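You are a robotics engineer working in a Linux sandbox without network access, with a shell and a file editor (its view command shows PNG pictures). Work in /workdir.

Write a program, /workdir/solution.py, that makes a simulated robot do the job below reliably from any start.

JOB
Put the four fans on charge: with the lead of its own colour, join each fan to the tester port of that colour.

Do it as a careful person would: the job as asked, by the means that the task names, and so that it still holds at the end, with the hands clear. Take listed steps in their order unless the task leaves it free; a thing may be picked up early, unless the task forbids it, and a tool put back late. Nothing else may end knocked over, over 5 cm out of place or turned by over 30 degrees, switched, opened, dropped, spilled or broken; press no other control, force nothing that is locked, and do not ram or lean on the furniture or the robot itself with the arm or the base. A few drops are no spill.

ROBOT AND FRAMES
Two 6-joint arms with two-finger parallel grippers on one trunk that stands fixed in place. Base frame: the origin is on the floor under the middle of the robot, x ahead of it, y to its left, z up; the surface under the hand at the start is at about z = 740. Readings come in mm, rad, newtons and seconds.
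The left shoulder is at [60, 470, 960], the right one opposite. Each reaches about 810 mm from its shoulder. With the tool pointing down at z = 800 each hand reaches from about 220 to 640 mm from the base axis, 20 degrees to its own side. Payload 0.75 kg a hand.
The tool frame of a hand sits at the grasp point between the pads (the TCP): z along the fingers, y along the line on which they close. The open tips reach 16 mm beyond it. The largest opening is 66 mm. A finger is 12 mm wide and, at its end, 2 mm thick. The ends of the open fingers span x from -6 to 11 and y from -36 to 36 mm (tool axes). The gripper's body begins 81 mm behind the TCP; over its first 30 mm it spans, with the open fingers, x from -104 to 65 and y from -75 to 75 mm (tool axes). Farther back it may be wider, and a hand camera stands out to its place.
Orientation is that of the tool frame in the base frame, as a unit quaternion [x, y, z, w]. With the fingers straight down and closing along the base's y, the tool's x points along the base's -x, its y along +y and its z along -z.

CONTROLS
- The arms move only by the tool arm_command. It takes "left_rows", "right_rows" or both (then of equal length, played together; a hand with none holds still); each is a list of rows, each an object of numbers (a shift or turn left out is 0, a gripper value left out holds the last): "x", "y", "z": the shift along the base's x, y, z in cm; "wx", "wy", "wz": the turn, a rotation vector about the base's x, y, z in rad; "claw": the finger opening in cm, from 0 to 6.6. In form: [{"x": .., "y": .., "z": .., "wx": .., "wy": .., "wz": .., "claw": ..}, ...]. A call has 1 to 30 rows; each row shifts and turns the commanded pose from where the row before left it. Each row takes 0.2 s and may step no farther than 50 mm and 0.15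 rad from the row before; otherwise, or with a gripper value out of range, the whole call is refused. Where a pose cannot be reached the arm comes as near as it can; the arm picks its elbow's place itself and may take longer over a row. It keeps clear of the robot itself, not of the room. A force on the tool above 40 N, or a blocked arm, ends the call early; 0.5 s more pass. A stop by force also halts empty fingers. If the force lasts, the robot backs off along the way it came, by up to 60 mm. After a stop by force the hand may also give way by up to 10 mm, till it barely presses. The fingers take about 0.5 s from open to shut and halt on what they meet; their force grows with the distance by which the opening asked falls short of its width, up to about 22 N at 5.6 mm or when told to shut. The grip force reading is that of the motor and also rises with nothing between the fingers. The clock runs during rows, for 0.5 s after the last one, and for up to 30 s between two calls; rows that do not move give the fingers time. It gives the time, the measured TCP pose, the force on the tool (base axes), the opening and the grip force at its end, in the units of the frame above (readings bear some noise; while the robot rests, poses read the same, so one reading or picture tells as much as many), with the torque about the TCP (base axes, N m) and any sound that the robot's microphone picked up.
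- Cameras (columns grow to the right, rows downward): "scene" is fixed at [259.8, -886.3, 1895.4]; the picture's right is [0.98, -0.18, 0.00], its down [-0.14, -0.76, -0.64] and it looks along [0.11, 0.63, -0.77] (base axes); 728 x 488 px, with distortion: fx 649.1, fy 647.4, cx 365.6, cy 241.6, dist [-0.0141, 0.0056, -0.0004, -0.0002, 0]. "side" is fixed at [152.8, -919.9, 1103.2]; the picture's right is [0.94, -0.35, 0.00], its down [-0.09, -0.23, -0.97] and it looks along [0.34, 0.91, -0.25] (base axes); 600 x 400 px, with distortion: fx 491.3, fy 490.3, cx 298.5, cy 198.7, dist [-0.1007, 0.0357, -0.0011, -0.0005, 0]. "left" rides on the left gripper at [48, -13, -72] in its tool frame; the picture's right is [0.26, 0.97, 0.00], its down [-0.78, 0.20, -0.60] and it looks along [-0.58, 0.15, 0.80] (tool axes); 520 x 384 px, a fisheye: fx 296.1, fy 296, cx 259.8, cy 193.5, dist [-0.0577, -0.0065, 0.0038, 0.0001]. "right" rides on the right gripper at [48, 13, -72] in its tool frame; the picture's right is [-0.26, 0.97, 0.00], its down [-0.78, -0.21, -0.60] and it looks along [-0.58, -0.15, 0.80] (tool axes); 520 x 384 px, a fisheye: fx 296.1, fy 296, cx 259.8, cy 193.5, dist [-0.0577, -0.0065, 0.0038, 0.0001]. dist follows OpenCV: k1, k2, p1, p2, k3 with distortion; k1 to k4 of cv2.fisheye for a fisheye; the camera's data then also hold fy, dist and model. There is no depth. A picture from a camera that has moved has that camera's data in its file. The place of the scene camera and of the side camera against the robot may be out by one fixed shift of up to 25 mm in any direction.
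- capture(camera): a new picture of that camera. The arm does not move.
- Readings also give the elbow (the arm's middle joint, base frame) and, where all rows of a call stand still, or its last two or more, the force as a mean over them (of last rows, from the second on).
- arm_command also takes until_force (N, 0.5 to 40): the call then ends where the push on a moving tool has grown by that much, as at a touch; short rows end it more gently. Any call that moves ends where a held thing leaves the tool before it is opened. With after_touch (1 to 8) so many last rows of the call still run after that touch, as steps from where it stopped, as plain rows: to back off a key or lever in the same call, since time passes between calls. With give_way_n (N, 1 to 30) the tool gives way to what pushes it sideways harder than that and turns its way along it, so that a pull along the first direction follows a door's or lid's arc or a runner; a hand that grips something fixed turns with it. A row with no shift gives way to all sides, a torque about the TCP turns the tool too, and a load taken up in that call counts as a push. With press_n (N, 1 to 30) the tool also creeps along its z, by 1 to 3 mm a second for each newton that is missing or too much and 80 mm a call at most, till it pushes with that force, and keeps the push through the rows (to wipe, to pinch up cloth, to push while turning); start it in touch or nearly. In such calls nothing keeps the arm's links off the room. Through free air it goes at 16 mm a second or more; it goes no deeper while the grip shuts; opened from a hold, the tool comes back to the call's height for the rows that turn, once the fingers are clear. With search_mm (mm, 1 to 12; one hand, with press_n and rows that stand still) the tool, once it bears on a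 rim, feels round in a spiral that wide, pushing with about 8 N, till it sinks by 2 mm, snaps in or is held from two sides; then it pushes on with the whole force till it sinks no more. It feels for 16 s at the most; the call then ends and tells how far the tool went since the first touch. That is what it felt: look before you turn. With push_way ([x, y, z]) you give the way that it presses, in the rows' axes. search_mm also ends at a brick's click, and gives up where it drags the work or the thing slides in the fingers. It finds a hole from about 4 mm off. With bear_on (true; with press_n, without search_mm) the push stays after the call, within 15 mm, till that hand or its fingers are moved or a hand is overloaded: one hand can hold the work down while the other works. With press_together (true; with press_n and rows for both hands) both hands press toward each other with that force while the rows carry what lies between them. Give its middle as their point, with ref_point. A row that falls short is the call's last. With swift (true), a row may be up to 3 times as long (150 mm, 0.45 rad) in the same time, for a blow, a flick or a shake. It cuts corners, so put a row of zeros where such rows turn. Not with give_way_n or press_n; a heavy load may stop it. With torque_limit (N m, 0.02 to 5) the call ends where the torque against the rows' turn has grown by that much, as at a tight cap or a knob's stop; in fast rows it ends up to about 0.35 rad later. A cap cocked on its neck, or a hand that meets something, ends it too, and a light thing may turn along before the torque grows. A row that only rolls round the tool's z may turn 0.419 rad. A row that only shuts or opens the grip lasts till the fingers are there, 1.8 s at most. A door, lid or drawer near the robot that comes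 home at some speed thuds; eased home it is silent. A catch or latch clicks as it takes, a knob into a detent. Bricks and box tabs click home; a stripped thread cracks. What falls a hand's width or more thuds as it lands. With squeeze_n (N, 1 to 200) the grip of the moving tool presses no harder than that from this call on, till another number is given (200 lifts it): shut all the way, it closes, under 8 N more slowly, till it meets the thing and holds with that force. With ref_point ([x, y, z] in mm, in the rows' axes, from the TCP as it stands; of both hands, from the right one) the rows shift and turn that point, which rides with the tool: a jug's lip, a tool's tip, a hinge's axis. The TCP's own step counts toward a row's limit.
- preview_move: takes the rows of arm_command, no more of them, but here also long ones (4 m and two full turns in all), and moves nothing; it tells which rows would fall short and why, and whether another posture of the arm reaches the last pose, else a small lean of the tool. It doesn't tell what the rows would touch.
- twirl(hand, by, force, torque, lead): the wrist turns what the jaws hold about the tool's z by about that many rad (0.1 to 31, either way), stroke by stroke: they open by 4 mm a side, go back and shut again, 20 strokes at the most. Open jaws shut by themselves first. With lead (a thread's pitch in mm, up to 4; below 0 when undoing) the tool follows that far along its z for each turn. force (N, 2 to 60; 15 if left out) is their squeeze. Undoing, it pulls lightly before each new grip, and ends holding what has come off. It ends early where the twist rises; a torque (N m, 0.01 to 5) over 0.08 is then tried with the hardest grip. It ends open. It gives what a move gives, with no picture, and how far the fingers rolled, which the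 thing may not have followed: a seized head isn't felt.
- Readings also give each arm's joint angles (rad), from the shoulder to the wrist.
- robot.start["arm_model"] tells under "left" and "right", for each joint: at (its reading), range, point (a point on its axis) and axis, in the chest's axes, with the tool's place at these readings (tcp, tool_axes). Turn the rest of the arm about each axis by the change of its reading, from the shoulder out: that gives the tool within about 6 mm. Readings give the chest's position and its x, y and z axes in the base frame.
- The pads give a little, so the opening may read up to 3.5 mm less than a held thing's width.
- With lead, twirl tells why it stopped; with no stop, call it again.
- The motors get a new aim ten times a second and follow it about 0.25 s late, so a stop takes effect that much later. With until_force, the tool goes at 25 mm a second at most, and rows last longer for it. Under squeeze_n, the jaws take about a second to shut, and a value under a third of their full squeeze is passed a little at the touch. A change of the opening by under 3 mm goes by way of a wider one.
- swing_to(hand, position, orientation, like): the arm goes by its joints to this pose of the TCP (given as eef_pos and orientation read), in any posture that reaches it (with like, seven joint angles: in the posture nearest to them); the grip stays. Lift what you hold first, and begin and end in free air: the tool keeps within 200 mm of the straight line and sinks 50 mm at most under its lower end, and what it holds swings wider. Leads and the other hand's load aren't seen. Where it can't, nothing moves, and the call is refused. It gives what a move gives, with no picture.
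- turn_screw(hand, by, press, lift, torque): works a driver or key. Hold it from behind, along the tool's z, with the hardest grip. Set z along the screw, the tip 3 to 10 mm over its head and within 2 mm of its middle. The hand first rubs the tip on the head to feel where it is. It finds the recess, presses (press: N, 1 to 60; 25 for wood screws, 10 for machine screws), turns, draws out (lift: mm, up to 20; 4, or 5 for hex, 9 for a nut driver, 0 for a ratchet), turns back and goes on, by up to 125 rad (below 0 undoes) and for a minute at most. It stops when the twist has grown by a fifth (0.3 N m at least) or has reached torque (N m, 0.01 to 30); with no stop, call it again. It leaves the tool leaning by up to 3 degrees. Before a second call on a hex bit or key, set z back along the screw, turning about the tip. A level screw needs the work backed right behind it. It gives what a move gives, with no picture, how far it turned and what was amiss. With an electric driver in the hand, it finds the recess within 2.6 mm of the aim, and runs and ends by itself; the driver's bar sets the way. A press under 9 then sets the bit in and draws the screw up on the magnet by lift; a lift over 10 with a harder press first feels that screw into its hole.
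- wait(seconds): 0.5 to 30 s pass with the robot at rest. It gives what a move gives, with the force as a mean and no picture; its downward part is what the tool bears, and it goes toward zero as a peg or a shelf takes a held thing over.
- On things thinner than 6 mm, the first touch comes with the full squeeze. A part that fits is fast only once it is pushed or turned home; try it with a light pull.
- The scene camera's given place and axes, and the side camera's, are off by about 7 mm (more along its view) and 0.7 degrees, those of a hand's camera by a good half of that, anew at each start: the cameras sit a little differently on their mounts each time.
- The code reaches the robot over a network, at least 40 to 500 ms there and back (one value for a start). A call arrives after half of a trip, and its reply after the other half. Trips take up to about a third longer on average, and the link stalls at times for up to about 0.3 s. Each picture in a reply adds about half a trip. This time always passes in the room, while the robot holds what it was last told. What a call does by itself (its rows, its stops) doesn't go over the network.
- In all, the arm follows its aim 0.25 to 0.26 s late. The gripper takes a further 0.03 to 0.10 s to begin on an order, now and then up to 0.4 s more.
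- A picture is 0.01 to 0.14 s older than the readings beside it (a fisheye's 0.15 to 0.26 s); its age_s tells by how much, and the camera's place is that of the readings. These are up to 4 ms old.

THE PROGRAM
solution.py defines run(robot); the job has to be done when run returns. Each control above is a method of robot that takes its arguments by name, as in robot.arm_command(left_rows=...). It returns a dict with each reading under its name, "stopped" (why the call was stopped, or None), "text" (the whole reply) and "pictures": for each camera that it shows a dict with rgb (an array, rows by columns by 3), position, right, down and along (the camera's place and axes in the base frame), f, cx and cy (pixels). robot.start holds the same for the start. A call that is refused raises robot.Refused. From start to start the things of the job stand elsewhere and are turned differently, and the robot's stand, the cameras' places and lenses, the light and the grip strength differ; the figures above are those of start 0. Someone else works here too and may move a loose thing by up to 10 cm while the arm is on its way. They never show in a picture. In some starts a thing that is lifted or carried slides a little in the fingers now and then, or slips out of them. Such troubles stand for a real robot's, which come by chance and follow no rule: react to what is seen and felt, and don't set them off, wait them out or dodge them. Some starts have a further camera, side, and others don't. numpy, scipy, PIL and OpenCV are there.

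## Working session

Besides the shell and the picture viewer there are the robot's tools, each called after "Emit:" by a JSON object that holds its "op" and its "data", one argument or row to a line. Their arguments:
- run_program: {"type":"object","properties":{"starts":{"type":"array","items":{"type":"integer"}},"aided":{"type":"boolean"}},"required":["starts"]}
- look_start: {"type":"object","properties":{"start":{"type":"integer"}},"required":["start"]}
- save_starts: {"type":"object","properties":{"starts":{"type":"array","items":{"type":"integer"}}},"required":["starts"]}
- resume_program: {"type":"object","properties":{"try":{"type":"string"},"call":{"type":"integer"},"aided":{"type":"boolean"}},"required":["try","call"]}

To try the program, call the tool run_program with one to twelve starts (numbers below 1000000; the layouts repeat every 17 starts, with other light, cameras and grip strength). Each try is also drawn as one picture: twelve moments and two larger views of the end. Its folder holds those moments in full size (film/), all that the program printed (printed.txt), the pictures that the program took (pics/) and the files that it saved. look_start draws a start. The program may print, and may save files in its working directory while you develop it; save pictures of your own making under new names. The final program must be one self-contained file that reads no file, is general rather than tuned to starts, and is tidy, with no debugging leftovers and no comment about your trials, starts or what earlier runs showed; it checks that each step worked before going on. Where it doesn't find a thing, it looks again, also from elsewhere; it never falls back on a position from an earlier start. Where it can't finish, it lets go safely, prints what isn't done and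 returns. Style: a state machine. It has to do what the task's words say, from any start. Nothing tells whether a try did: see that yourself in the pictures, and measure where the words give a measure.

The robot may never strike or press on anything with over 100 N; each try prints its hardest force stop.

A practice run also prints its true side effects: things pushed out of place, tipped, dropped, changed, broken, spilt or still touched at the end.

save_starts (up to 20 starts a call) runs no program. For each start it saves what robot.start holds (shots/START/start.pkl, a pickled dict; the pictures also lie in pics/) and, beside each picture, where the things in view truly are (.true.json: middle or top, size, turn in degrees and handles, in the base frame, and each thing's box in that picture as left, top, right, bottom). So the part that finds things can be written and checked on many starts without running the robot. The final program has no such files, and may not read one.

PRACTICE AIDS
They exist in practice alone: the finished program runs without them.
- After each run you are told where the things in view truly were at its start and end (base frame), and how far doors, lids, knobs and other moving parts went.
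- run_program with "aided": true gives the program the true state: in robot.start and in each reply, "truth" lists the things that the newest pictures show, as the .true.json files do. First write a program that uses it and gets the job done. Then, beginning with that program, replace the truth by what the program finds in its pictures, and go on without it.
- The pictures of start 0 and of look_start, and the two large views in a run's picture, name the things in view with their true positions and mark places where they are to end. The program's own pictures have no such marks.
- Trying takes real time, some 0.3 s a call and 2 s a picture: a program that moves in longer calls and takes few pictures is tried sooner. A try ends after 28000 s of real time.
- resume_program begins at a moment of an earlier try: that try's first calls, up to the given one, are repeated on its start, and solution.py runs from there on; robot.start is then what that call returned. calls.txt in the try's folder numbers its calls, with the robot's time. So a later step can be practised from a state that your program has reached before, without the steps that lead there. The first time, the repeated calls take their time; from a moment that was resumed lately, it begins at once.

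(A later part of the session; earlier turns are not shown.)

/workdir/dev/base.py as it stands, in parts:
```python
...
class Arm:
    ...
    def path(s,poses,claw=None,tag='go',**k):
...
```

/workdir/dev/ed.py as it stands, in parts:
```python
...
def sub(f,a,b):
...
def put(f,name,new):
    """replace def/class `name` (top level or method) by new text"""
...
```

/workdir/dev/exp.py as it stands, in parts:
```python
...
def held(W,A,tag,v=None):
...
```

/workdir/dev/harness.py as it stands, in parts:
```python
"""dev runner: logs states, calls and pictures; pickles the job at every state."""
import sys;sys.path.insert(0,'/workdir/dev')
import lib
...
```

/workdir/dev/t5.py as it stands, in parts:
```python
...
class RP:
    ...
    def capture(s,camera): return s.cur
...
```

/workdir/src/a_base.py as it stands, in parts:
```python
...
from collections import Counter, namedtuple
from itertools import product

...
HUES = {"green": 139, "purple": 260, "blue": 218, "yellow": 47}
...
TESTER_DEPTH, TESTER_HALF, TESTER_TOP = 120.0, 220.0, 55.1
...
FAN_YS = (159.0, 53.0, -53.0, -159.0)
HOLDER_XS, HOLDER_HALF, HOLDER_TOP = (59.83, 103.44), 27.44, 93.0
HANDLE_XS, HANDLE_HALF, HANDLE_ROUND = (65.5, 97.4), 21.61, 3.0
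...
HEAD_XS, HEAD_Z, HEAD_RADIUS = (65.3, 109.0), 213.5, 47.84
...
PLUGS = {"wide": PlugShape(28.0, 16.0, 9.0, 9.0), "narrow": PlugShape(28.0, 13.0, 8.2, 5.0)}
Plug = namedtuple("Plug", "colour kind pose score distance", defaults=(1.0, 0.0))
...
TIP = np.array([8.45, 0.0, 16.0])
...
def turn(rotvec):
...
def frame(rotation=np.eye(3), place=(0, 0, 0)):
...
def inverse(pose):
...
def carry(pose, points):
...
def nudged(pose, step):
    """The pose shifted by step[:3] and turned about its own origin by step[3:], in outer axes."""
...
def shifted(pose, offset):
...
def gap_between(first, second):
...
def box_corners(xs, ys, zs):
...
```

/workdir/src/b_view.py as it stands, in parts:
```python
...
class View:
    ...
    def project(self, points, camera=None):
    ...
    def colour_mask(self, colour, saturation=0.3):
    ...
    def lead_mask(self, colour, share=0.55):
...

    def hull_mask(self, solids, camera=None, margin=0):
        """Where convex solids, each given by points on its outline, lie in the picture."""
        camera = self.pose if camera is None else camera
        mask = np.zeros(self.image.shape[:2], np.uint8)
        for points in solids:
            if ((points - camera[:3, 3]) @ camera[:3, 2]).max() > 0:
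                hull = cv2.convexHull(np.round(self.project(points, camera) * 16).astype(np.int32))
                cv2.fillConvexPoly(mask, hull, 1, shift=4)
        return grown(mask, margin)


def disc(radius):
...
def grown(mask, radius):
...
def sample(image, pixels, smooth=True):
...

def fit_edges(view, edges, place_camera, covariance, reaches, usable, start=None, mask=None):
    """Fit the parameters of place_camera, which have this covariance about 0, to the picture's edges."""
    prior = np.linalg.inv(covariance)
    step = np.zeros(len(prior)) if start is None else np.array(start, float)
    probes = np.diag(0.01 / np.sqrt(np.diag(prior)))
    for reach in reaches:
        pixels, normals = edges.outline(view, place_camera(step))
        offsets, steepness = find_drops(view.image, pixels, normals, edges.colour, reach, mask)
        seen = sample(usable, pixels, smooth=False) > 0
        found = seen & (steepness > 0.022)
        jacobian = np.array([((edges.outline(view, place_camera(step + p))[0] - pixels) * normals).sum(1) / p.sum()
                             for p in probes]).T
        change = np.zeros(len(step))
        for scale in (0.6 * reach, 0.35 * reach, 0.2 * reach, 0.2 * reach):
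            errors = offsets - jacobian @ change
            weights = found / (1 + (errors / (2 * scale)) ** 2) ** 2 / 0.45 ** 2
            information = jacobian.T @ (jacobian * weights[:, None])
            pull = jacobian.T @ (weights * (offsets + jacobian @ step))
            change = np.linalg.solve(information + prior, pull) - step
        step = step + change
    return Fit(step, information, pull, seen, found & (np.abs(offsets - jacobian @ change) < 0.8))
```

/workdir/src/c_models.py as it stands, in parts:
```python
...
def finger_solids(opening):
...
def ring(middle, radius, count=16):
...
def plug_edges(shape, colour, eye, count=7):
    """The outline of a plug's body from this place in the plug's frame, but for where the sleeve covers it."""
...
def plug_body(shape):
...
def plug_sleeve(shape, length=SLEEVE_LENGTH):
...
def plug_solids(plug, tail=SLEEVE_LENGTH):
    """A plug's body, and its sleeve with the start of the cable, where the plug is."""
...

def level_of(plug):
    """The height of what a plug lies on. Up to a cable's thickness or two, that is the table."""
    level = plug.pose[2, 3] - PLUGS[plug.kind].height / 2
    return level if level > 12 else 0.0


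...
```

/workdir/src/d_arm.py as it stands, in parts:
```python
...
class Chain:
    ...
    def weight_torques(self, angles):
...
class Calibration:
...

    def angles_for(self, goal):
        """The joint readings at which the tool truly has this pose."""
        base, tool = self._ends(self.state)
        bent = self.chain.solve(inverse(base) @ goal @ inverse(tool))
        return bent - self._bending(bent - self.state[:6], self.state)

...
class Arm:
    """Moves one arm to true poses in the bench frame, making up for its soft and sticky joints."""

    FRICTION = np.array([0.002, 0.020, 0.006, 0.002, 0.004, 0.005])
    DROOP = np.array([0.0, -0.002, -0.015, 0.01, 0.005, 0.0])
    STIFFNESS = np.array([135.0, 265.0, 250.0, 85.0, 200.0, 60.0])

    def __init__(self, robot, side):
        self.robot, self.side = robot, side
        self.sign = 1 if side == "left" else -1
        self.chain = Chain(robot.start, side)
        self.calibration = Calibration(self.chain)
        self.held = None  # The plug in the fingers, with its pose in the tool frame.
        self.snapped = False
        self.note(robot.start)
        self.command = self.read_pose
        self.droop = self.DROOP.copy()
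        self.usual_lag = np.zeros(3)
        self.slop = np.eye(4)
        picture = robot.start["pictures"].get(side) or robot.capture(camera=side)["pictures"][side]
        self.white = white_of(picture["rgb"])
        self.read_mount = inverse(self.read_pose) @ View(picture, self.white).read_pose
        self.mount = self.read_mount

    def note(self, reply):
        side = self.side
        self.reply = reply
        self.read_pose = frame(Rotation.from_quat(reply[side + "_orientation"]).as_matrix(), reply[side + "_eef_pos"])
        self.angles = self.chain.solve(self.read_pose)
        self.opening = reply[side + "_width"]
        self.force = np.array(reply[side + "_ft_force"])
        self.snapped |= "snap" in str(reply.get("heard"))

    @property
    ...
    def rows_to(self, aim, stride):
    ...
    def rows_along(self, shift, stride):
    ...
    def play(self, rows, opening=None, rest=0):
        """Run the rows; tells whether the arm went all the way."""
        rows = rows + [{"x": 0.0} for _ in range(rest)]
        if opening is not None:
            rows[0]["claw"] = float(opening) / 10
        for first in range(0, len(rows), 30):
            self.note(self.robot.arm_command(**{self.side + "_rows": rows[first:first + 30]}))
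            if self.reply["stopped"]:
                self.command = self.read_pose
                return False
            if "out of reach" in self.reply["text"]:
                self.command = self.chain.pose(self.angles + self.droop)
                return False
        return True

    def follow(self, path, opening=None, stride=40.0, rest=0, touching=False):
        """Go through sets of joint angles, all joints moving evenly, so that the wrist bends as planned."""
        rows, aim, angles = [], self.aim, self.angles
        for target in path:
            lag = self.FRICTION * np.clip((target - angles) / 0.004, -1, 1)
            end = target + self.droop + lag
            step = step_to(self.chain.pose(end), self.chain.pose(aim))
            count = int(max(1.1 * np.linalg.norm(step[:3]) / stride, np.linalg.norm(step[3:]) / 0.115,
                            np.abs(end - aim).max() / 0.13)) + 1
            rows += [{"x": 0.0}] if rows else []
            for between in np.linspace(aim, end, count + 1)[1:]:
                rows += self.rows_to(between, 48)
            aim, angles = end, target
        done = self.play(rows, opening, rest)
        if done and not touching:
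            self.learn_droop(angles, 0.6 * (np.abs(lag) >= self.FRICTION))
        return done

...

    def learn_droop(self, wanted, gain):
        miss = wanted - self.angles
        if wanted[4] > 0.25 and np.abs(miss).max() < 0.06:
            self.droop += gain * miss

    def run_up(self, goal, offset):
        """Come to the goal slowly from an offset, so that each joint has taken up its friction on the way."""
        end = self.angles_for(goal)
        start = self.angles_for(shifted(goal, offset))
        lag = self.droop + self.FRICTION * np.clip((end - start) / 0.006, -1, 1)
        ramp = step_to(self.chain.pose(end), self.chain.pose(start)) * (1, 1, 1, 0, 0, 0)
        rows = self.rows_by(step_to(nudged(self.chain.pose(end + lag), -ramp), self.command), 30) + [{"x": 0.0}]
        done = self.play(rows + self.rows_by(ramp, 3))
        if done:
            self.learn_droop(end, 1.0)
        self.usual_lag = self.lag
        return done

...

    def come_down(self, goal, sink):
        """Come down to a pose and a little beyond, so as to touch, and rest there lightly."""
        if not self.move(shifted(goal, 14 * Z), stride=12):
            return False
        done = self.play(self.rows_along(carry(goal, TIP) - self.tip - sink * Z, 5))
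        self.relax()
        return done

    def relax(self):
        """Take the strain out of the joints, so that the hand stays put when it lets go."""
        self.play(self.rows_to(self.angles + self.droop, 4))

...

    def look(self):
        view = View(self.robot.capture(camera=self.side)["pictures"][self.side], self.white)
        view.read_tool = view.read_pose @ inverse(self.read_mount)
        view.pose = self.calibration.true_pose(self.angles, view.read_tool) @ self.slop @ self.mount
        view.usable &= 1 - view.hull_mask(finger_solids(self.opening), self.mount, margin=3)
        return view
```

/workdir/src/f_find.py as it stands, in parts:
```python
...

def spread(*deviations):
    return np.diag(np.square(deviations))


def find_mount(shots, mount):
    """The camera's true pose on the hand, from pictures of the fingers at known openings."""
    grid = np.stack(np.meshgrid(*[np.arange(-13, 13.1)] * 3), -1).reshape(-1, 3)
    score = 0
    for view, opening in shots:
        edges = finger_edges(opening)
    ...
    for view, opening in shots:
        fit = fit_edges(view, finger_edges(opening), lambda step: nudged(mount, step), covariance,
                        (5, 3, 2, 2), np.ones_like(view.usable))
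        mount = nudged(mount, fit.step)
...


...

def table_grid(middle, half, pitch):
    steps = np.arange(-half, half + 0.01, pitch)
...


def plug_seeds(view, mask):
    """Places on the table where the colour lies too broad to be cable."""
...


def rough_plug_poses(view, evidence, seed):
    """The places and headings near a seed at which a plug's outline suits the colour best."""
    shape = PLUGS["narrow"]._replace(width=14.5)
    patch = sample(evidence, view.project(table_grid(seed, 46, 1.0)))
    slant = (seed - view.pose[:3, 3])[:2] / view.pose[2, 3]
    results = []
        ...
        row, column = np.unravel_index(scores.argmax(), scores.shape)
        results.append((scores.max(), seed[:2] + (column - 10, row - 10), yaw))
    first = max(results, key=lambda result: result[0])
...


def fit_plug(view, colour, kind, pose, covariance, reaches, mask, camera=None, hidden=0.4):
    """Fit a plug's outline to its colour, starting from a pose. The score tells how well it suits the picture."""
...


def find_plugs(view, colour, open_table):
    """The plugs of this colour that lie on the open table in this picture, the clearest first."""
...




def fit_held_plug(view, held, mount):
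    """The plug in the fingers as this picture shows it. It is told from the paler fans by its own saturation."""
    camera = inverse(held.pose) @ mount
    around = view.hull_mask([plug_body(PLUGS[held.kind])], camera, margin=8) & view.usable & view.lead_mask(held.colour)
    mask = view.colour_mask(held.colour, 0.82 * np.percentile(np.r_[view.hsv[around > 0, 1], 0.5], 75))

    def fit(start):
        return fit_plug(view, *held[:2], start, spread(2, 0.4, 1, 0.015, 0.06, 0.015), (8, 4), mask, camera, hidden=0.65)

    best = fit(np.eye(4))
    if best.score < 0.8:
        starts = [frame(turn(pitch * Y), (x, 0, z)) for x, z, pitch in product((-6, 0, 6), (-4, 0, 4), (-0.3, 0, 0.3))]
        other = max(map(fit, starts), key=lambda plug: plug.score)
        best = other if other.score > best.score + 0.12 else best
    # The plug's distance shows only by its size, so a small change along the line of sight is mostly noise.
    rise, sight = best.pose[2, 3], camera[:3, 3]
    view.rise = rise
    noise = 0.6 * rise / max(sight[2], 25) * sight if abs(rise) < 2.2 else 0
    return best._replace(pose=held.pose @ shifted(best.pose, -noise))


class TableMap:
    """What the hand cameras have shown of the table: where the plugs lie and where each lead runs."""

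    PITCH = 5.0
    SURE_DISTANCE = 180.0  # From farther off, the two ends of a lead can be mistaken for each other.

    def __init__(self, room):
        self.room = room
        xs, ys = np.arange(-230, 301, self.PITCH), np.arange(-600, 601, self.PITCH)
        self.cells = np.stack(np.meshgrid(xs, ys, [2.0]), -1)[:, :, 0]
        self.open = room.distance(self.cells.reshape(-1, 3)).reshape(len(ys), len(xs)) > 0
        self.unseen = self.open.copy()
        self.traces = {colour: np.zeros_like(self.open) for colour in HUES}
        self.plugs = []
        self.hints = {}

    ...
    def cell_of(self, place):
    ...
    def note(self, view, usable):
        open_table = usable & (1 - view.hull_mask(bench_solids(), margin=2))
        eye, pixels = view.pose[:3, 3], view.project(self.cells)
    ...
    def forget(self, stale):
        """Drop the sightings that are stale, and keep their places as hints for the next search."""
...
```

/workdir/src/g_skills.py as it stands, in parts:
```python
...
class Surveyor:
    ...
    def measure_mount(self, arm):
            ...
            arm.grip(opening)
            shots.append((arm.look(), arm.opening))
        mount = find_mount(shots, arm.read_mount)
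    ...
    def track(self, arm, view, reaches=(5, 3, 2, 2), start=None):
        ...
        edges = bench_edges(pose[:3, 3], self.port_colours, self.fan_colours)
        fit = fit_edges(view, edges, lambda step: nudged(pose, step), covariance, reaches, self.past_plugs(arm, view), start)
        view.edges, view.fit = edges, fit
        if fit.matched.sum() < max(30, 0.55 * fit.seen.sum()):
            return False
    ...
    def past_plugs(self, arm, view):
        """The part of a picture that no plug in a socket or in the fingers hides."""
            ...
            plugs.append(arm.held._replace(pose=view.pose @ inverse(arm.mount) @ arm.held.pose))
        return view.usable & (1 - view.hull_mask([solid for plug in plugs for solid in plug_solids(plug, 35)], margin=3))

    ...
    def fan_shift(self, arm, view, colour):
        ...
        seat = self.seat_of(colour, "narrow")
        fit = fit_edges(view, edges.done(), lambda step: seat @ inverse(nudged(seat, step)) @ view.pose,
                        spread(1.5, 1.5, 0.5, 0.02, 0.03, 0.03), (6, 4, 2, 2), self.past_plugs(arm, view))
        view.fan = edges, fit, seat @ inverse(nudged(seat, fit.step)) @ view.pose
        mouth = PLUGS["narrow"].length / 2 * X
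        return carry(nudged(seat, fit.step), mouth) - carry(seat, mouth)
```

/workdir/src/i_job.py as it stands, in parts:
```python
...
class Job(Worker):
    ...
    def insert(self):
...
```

```bash
cd /workdir && cp -r src old/src_v3 && cat > /tmp/e1.py <<'E'
import sys;sys.path.insert(0,'/workdir/dev')
from ed import *
sub('a_base.py','from itertools import product','from copy import copy\nfrom itertools import product')
# ---- view
sub('b_view.py','''    def hull_mask(self''','''    def without(self, mask):
        """The same picture with a part of it put out of use."""
        view = copy(self)
        view.usable = self.usable & (1 - mask)
        return view

    def past_other_leads(self, colour):
        return self.without(grown(np.max([self.lead_mask(other) for other in HUES if other != colour], 0), 2))

    def hull_mask(self''')
sub('b_view.py','def fit_edges(view, edges, place_camera, covariance, reaches, usable, start=None, mask=None):','def fit_edges(view, edges, place_camera, covariance, reaches, start=None, mask=None):')
sub('b_view.py','seen = sample(usable, pixels','seen = sample(view.usable, pixels')
# ---- models
put('c_models.py','bench_solids','''
def tester_solids(xs, zs):
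    """A slab as long as the tester, in short pieces since the lens bends long edges."""
    cuts = np.linspace(-TESTER_HALF, TESTER_HALF, 13)
    return [box_corners(xs, ys, zs) for ys in zip(cuts, cuts[1:])]


def fan_solids():
    solids = []
    for y in FAN_YS:
        solids.append(box_corners(HOLDER_XS, (y - HOLDER_HALF - 2, y + HOLDER_HALF + 2), (TESTER_TOP, HOLDER_TOP)))
        solids.append(box_corners(HANDLE_XS, (y - HANDLE_HALF, y + HANDLE_HALF), (HOLDER_TOP, HEAD_Z)))
        solids.append(np.vstack([ring(np.array([x, y, HEAD_Z]), HEAD_RADIUS + 1) for x in HEAD_XS]))
    return solids
''')
put('c_models.py','level_of','''
def depth_of(shape, rotation):
    """How far a plug's lowest corner lies under its middle."""
    return np.abs(rotation[2]) @ shape[:3] / 2


def level_of(plug):
    """The height of what a plug lies on. Up to a few thicknesses of cable, that is the table."""
    level = plug.pose[2, 3] - depth_of(PLUGS[plug.kind], plug.pose[:3, :3])
    return level if level > 14 else 0.0


def lies_flat(plug):
    return abs(plug.pose[2, 0]) < 0.25 and abs(plug.pose[2, 1]) < 0.4
''')
# ---- arm
sub('d_arm.py','''    FRICTION = np.array([0.002, 0.020, 0.006, 0.002, 0.004, 0.005])
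    DROOP = np.array([0.0, -0.002, -0.015, 0.01, 0.005, 0.0])
''','''    FRICTION = np.array([0.003, 0.0195, 0.008, 0.0025, 0.004, 0.004])
    SAG = np.array([0.0, 0.0029, 0.0015, 0.0069, 0.0049, 0.0])
''')
sub('d_arm.py','''        self.snapped = False
        self.note(robot.start)
        self.command = self.read_pose
        self.droop = self.DROOP.copy()
''','''        self.heard = set()
        self.note(robot.start)
        self.bias = np.zeros(6)
        self.command = self.chain.pose(self.resting_aim(self.angles))
''')
sub('d_arm.py','''        self.snapped |= "snap" in str(reply.get("heard"))
''','''        self.heard |= {sound for sound in ("snap", "pop") if sound in str(reply.get("heard"))}
''')
sub('d_arm.py','''    def angles_for(self, goal):
        return self.calibration''','''    def resting_aim(self, angles):
        """The aim that holds the joints at these angles against the arm's weight."""
        return angles + self.bias - self.SAG * self.chain.weight_torques(angles)

    def angles_for(self, goal):
        return self.calibration''')
sub('d_arm.py','self.command = self.chain.pose(self.angles + self.droop)','self.command = self.chain.pose(self.resting_aim(self.angles))')
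sub('d_arm.py','end = target + self.droop + lag','end = self.resting_aim(target) + lag')
sub('d_arm.py','self.learn_droop(angles, 0.6 *','self.learn_bias(angles, 0.4 *')
sub('d_arm.py','def learn_droop(','def learn_bias(')
sub('d_arm.py','self.droop += gain * miss','self.bias += gain * miss')
sub('d_arm.py','lag = self.droop + self.FRICTION * np.clip((end - start) / 0.006, -1, 1)','aim = self.resting_aim(end) + self.FRICTION * np.clip((end - start) / 0.006, -1, 1)')
sub('d_arm.py','nudged(self.chain.pose(end + lag), -ramp)','nudged(self.chain.pose(aim), -ramp)')
sub('d_arm.py','self.learn_droop(end, 1.0)','self.learn_bias(end, 0.6)')
sub('d_arm.py','self.rows_to(self.angles + self.droop, 4)','self.rows_to(self.resting_aim(self.angles), 4)')
put('d_arm.py','come_down','''
    def settle(self, goal, sink):
        """Come straight down to a pose from just above it and a little beyond, so as to touch, and rest lightly."""
        done = self.play(self.rows_along(carry(goal, TIP) - self.tip - sink * Z, 5))
        self.relax()
        return done
''')
sub('d_arm.py','''        view.usable &= 1 - view.hull_mask(finger_solids(self.opening), self.mount, margin=3)
        return view
''','''        return view

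    def fingers_in(self, view):
        return view.hull_mask(finger_solids(self.opening), self.mount, margin=3)
''')
sub('d_arm.py','''    def look(self):
        view''','''    def capture(self):
        view''')
sub('d_arm.py','''    def fingers_in(self, view):
        return view.hull_mask(finger_solids(self.opening), self.mount, margin=3)
''','''    def look(self):
        view = self.capture()
        return view.without(view.hull_mask(finger_solids(self.opening), self.mount, margin=3))
''')
# ---- finding
sub('f_find.py','''lambda step: nudged(mount, step), covariance,
                        (5, 3, 2, 2), np.ones_like(view.usable))''','''lambda step: nudged(mount, step), covariance, (5, 3, 2, 2))''')
put('f_find.py','lying','''
def resting(shape, place, yaw, pitch=0.0, roll=0.0):
    """The pose of a plug that touches a level surface at a place."""
    rotation = turn(yaw * Z) @ turn(pitch * Y) @ turn(roll * X)
    return frame(rotation, place + depth_of(shape, rotation) * Z)
''')
put('f_find.py','table_grid','''
def level_grid(middle, half):
    steps = np.arange(-half, half + 0.01)
    return np.stack(np.meshgrid(middle[0] + steps, middle[1] + steps, middle[2]), -1)[:, :, 0]
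''')
put('f_find.py','plug_seeds','''
def plug_seeds(view, mask, height):
    """Places at a height where the colour lies too broad to be cable."""
    eye, above = view.pose[:3, 3], view.pose[2, 3] - height
    if above < 20 or not mask.any():
        return []
    points = level_grid(np.r_[eye[:2] + 0.5 * above * view.pose[:2, 2], height], 1.8 * above)
    flat = sample(mask, view.project(points), smooth=False)
    flat &= np.linalg.norm(points - eye, axis=-1) < 2.4 * above
    depth = cv2.GaussianBlur(cv2.distanceTransform(flat, cv2.DIST_L2, 5), (0, 0), 1.2)
    seeds = []
    while depth.max() > 3.4 and len(seeds) < 8:
        row, column = np.unravel_index(depth.argmax(), depth.shape)
        seeds.append(points[row, column])
        cv2.circle(depth, (int(column), int(row)), 12, 0, -1)
    return seeds
''')
sub('f_find.py','view.project(table_grid(seed, 46, 1.0)))','view.project(level_grid(seed, 46)))')
sub('f_find.py','slant = (seed - view.pose[:3, 3])[:2] / view.pose[2, 3]','slant = (seed - view.pose[:3, 3])[:2] / (view.pose[2, 3] - seed[2])')
sub('f_find.py','seed[:2] + (column - 10, row - 10), yaw))','seed + (column - 10, row - 10, 0), yaw))')
put('f_find.py','fit_plug','''
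def fit_plug(view, plug, covariance, reaches, mask, hidden=0.4):
    """Fit a plug's outline to its colour, starting from where it is. The score tells how well it suits the picture."""
    shape, step = PLUGS[plug.kind], np.zeros(6)

    def place_camera(step):
        return inverse(nudged(plug.pose, step)) @ view.pose

    for stage in (reaches, (2, 2)):
        camera = place_camera(step)
        past_sleeve = view.without(view.hull_mask([plug_sleeve(shape)], camera, margin=2))
        edges = plug_edges(shape, plug.colour, camera[:3, 3])
        fit = fit_edges(past_sleeve, edges, place_camera, covariance, stage, step, mask)
        step = fit.step
    camera = place_camera(step)
    body, sleeve = (view.hull_mask([solid], camera) for solid in (plug_body(shape), plug_sleeve(shape)))
    outline = fit.matched.sum() / max(fit.seen.sum(), (1 - hidden) * len(fit.seen))
    score = outline * min(1, view.share(mask, body) / 0.85) ** 2
    score *= min(1, 0.25 + view.share(mask, sleeve & (1 - grown(body, 1))))
    return plug._replace(pose=nudged(plug.pose, step), score=score, distance=np.linalg.norm(camera[:3, 3]))
''')
sub('b_view.py','''    def without(self''','''    def share(self, mask, part):
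        """How much of what shows of a part of the picture a mask covers; a half if nothing of it shows."""
        part = part & self.usable
        return (np.count_nonzero(part & mask) + 1) / (np.count_nonzero(part) + 2)

    def without(self''')
put('f_find.py','find_plugs','''
def fit_lying_plug(view, colour, kinds, seed, level, mask):
    """The plug that suits the colour round a seed best. If none that lies flat does, it may be tilted or on its side."""
    scale = view.focal[0] / np.linalg.norm(seed - view.pose[:3, 3])
    guesses = rough_plug_poses(view, (2.0 * mask - view.usable).astype(np.float32), seed)

    def best_fit(tilts, covariance):
        fits = []
        for (place, yaw), kind, tilt in product(guesses, kinds, tilts):
            pose = resting(PLUGS[kind], np.r_[place[:2], level], yaw, *tilt)
            ray = place - view.pose[:3, 3]
            pose[:2, 3] += ray[:2] * (pose[2, 3] - place[2]) / ray[2]
            fits.append(fit_plug(view, Plug(colour, kind, pose), covariance, (2 + 1.5 * scale, 2 + 0.5 * scale), mask))
        return max(fits, key=lambda plug: plug.score)

    flat = best_fit([(0, 0)], spread(3, 3, 1.2, 0.02, 0.02, 0.12))
    if not 0.12 < flat.score < 0.72:
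        return flat
    tilted = best_fit(TILTS, spread(3, 3, 2, 0.15, 0.15, 0.15))
    return max(flat, tilted._replace(score=tilted.score - 0.2), key=lambda plug: plug.score)


def find_plugs(view, colour, kinds, level):
    """The plugs of this colour and these kinds that lie at a level in this picture, the clearest first."""
    view = view.past_other_leads(colour)
    mask = view.lead_mask(colour) & view.usable
    plugs = []
    for seed in plug_seeds(view, mask, level + 4.5):
        clear = [plug for plug in plugs if plug.score > 0.7]
        if len(clear) == len(kinds):
            break
        if all(np.linalg.norm(carry(inverse(plug.pose), seed) / (24, 9, 99)) > 1 for plug in clear):
            plugs.append(fit_lying_plug(view, colour, kinds, seed, level, mask))
    plugs.sort(key=lambda plug: -plug.score)
    return [plug for i, plug in enumerate(plugs)
            if plug.score > 0.42 and all(gap_between(plug.pose, other.pose) > 12 for other in plugs[:i])]
''')
sub('f_find.py','''def spread(''','''TILTS = [(0, np.pi / 2), (0.45, 0), (-0.25, 0), (0.3, 0.7), (0.3, -0.7)]  # Pitch and roll.


def spread(''')
sub('f_find.py','''\n\n\n\n\ndef fit_held_plug''','''\n\n\ndef fit_held_plug''')
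put('f_find.py','fit_held_plug','''
def fit_held_plug(view, held, mount):
    """The plug in the fingers as this picture shows it. It is told from the paler fans by its own saturation."""
    view = view.past_other_leads(held.colour)
    view.pose = inverse(held.pose) @ mount
    around = view.hull_mask([plug_body(PLUGS[held.kind])], margin=8) & view.usable & view.lead_mask(held.colour)
    mask = view.colour_mask(held.colour, 0.82 * np.percentile(np.r_[view.hsv[around > 0, 1], 0.5], 75))

    def fit(start):
        return fit_plug(view, held._replace(pose=start), spread(2, 0.4, 1, 0.015, 0.06, 0.015), (8, 4), mask, 0.65)

    best = fit(np.eye(4))
    if best.score < 0.8:
        starts = [frame(turn(pitch * Y), (x, 0, z)) for x, z, pitch in product((-6, 0, 6), (-4, 0, 4), (-0.3, 0, 0.3))]
        other = max(map(fit, starts), key=lambda plug: plug.score)
        best = other if other.score > best.score + 0.12 else best
    # The plug's distance shows only by its size, so a small change along the line of sight is mostly noise.
    rise, sight = best.pose[2, 3], view.pose[:3, 3]
    noise = 0.6 * rise / max(sight[2], 25) * sight if abs(rise) < 2.2 else 0
    return best._replace(pose=held.pose @ shifted(best.pose, -noise))


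def shows_plug(view, plug):
    """Whether a plug's colour fills the place where it should be; None if too little of that place shows."""
    view = view.past_other_leads(plug.colour)
    body, sleeve = (view.hull_mask([solid]) for solid in plug_solids(plug))
    if np.count_nonzero(body & view.usable) < 0.4 * np.count_nonzero(body) + 20:
        return None
    if level_of(plug) < HOLDER_TOP:
        return view.share(view.lead_mask(plug.colour), body) > 0.66
    # In front of its fan, a plug stands out only by being more vivid.
    handle = view.hull_mask([box_corners(HANDLE_XS[:1], plug.pose[1, 3] + (-17, 17), (100, 145))])
    vividness = view.hsv[..., 1] * view.hsv[..., 2] * view.colour_mask(plug.colour, 0.1)
    inside, beside = (vividness[part & view.usable > 0] for part in (body, handle & (1 - grown(body | sleeve, 3))))
    return bool(np.median(inside) > 1.6 * np.median(beside)) if len(beside) else None
''')
put('f_find.py','note','''
    def note(self, view):
        view = view.without(view.hull_mask(fan_solids(), margin=2))
        table = view.without(view.hull_mask(tester_solids((0, TESTER_DEPTH), (0, TESTER_TOP)), margin=2))
        top = view.without(1 - view.hull_mask(tester_solids((0, TESTER_DEPTH), (TESTER_TOP + 2, TESTER_TOP + 14))))
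        eye, pixels = view.pose[:3, 3], view.project(self.cells)
        shown = sample(table.usable, pixels, smooth=False) > 0
        shown &= np.linalg.norm(self.cells - eye, axis=-1) < min(420, 2.3 * eye[2])
        clear = cv2.erode(shown.astype(np.uint8), disc(5)) > 0
        self.unseen &= ~clear
        for colour in HUES:
            self.traces[colour][shown] = sample(grown(view.lead_mask(colour), 2), pixels, smooth=False)[shown]
            kinds = [kind for kind in PLUGS if (colour, kind) not in self.room.seated]
            found = kinds and find_plugs(table, colour, kinds, 0) + find_plugs(top, colour, kinds, TESTER_TOP)
            found = sorted(found, key=lambda plug: -plug.score)[:len(kinds)]
            self.forget(lambda old: old.colour == colour and (
                clear[self.cell_of(old.pose[:3, 3])] or any(gap_between(old.pose, new.pose) < 12 for new in found)))
            self.plugs = found + self.plugs
''')
# ---- surveyor
sub('g_skills.py','shots.append((arm.look(), arm.opening))','shots.append((arm.capture(), arm.opening))')
sub('g_skills.py','''        fit = fit_edges(view, edges, lambda step: nudged(pose, step), covariance, reaches, self.past_plugs(arm, view), start)
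        view.edges, view.fit = edges, fit
''','''        fit = fit_edges(self.past_plugs(arm, view), edges, lambda step: nudged(pose, step), covariance, reaches, start)
''')
sub('g_skills.py','return view.usable & (1 - view.hull_mask([solid for plug in plugs for solid in plug_solids(plug, 35)], margin=3))','return view.without(view.hull_mask([solid for plug in plugs for solid in plug_solids(plug, 25)], margin=3))')
sub('g_skills.py','''        fit = fit_edges(view, edges.done(), lambda step: seat @ inverse(nudged(seat, step)) @ view.pose,
                        spread(1.5, 1.5, 0.5, 0.02, 0.03, 0.03), (6, 4, 2, 2), self.past_plugs(arm, view))
        view.fan = edges, fit, seat @ inverse(nudged(seat, fit.step)) @ view.pose
''','''        view = self.past_plugs(arm, view)
        fit = fit_edges(view, edges.done(), lambda step: seat @ inverse(nudged(seat, step)) @ view.pose,
                        spread(1.5, 1.5, 0.5, 0.02, 0.03, 0.03), (6, 4, 2, 2))
''')
E
python /tmp/e1.py && grep -n "usable" src/*.py | head -40
```

```text
src/b_view.py:27:        self.usable = (np.hypot(columns - self.centre[0], rows - self.centre[1]) < 280).astype(np.uint8)
src/b_view.py:28:        self.usable[:3], self.usable[-3:], self.usable[:, :3], self.usable[:, -3:] = 0, 0, 0, 0
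src/b_view.py:62:        part = part & self.usable
src/b_view.py:68:        view.usable = self.usable & (1 - mask)
src/b_view.py:168:        seen = sample(view.usable, pixels, smooth=False) > 0
src/f_find.py:35:            if len(contour) < 40 or not sample(view.usable, contour[:, 0], smooth=False).all():
src/f_find.py:50:    counts = {colour: int((view.colour_mask(colour, 0.17) & face & view.usable).sum()) for colour in HUES}
src/f_find.py:129:    guesses = rough_plug_poses(view, (2.0 * mask - view.usable).astype(np.float32), seed)
src/f_find.py:150:    mask = view.lead_mask(colour) & view.usable
src/f_find.py:167:    around = view.hull_mask([plug_body(PLUGS[held.kind])], margin=8) & view.usable & view.lead_mask(held.colour)
src/f_find.py:188:    if np.count_nonzero(body & view.usable) < 0.4 * np.count_nonzero(body) + 20:
src/f_find.py:195:    inside, beside = (vividness[part & view.usable > 0] for part in (body, handle & (1 - grown(body | sleeve, 3))))
src/f_find.py:226:        shown = sample(table.usable, pixels, smooth=False) > 0
```

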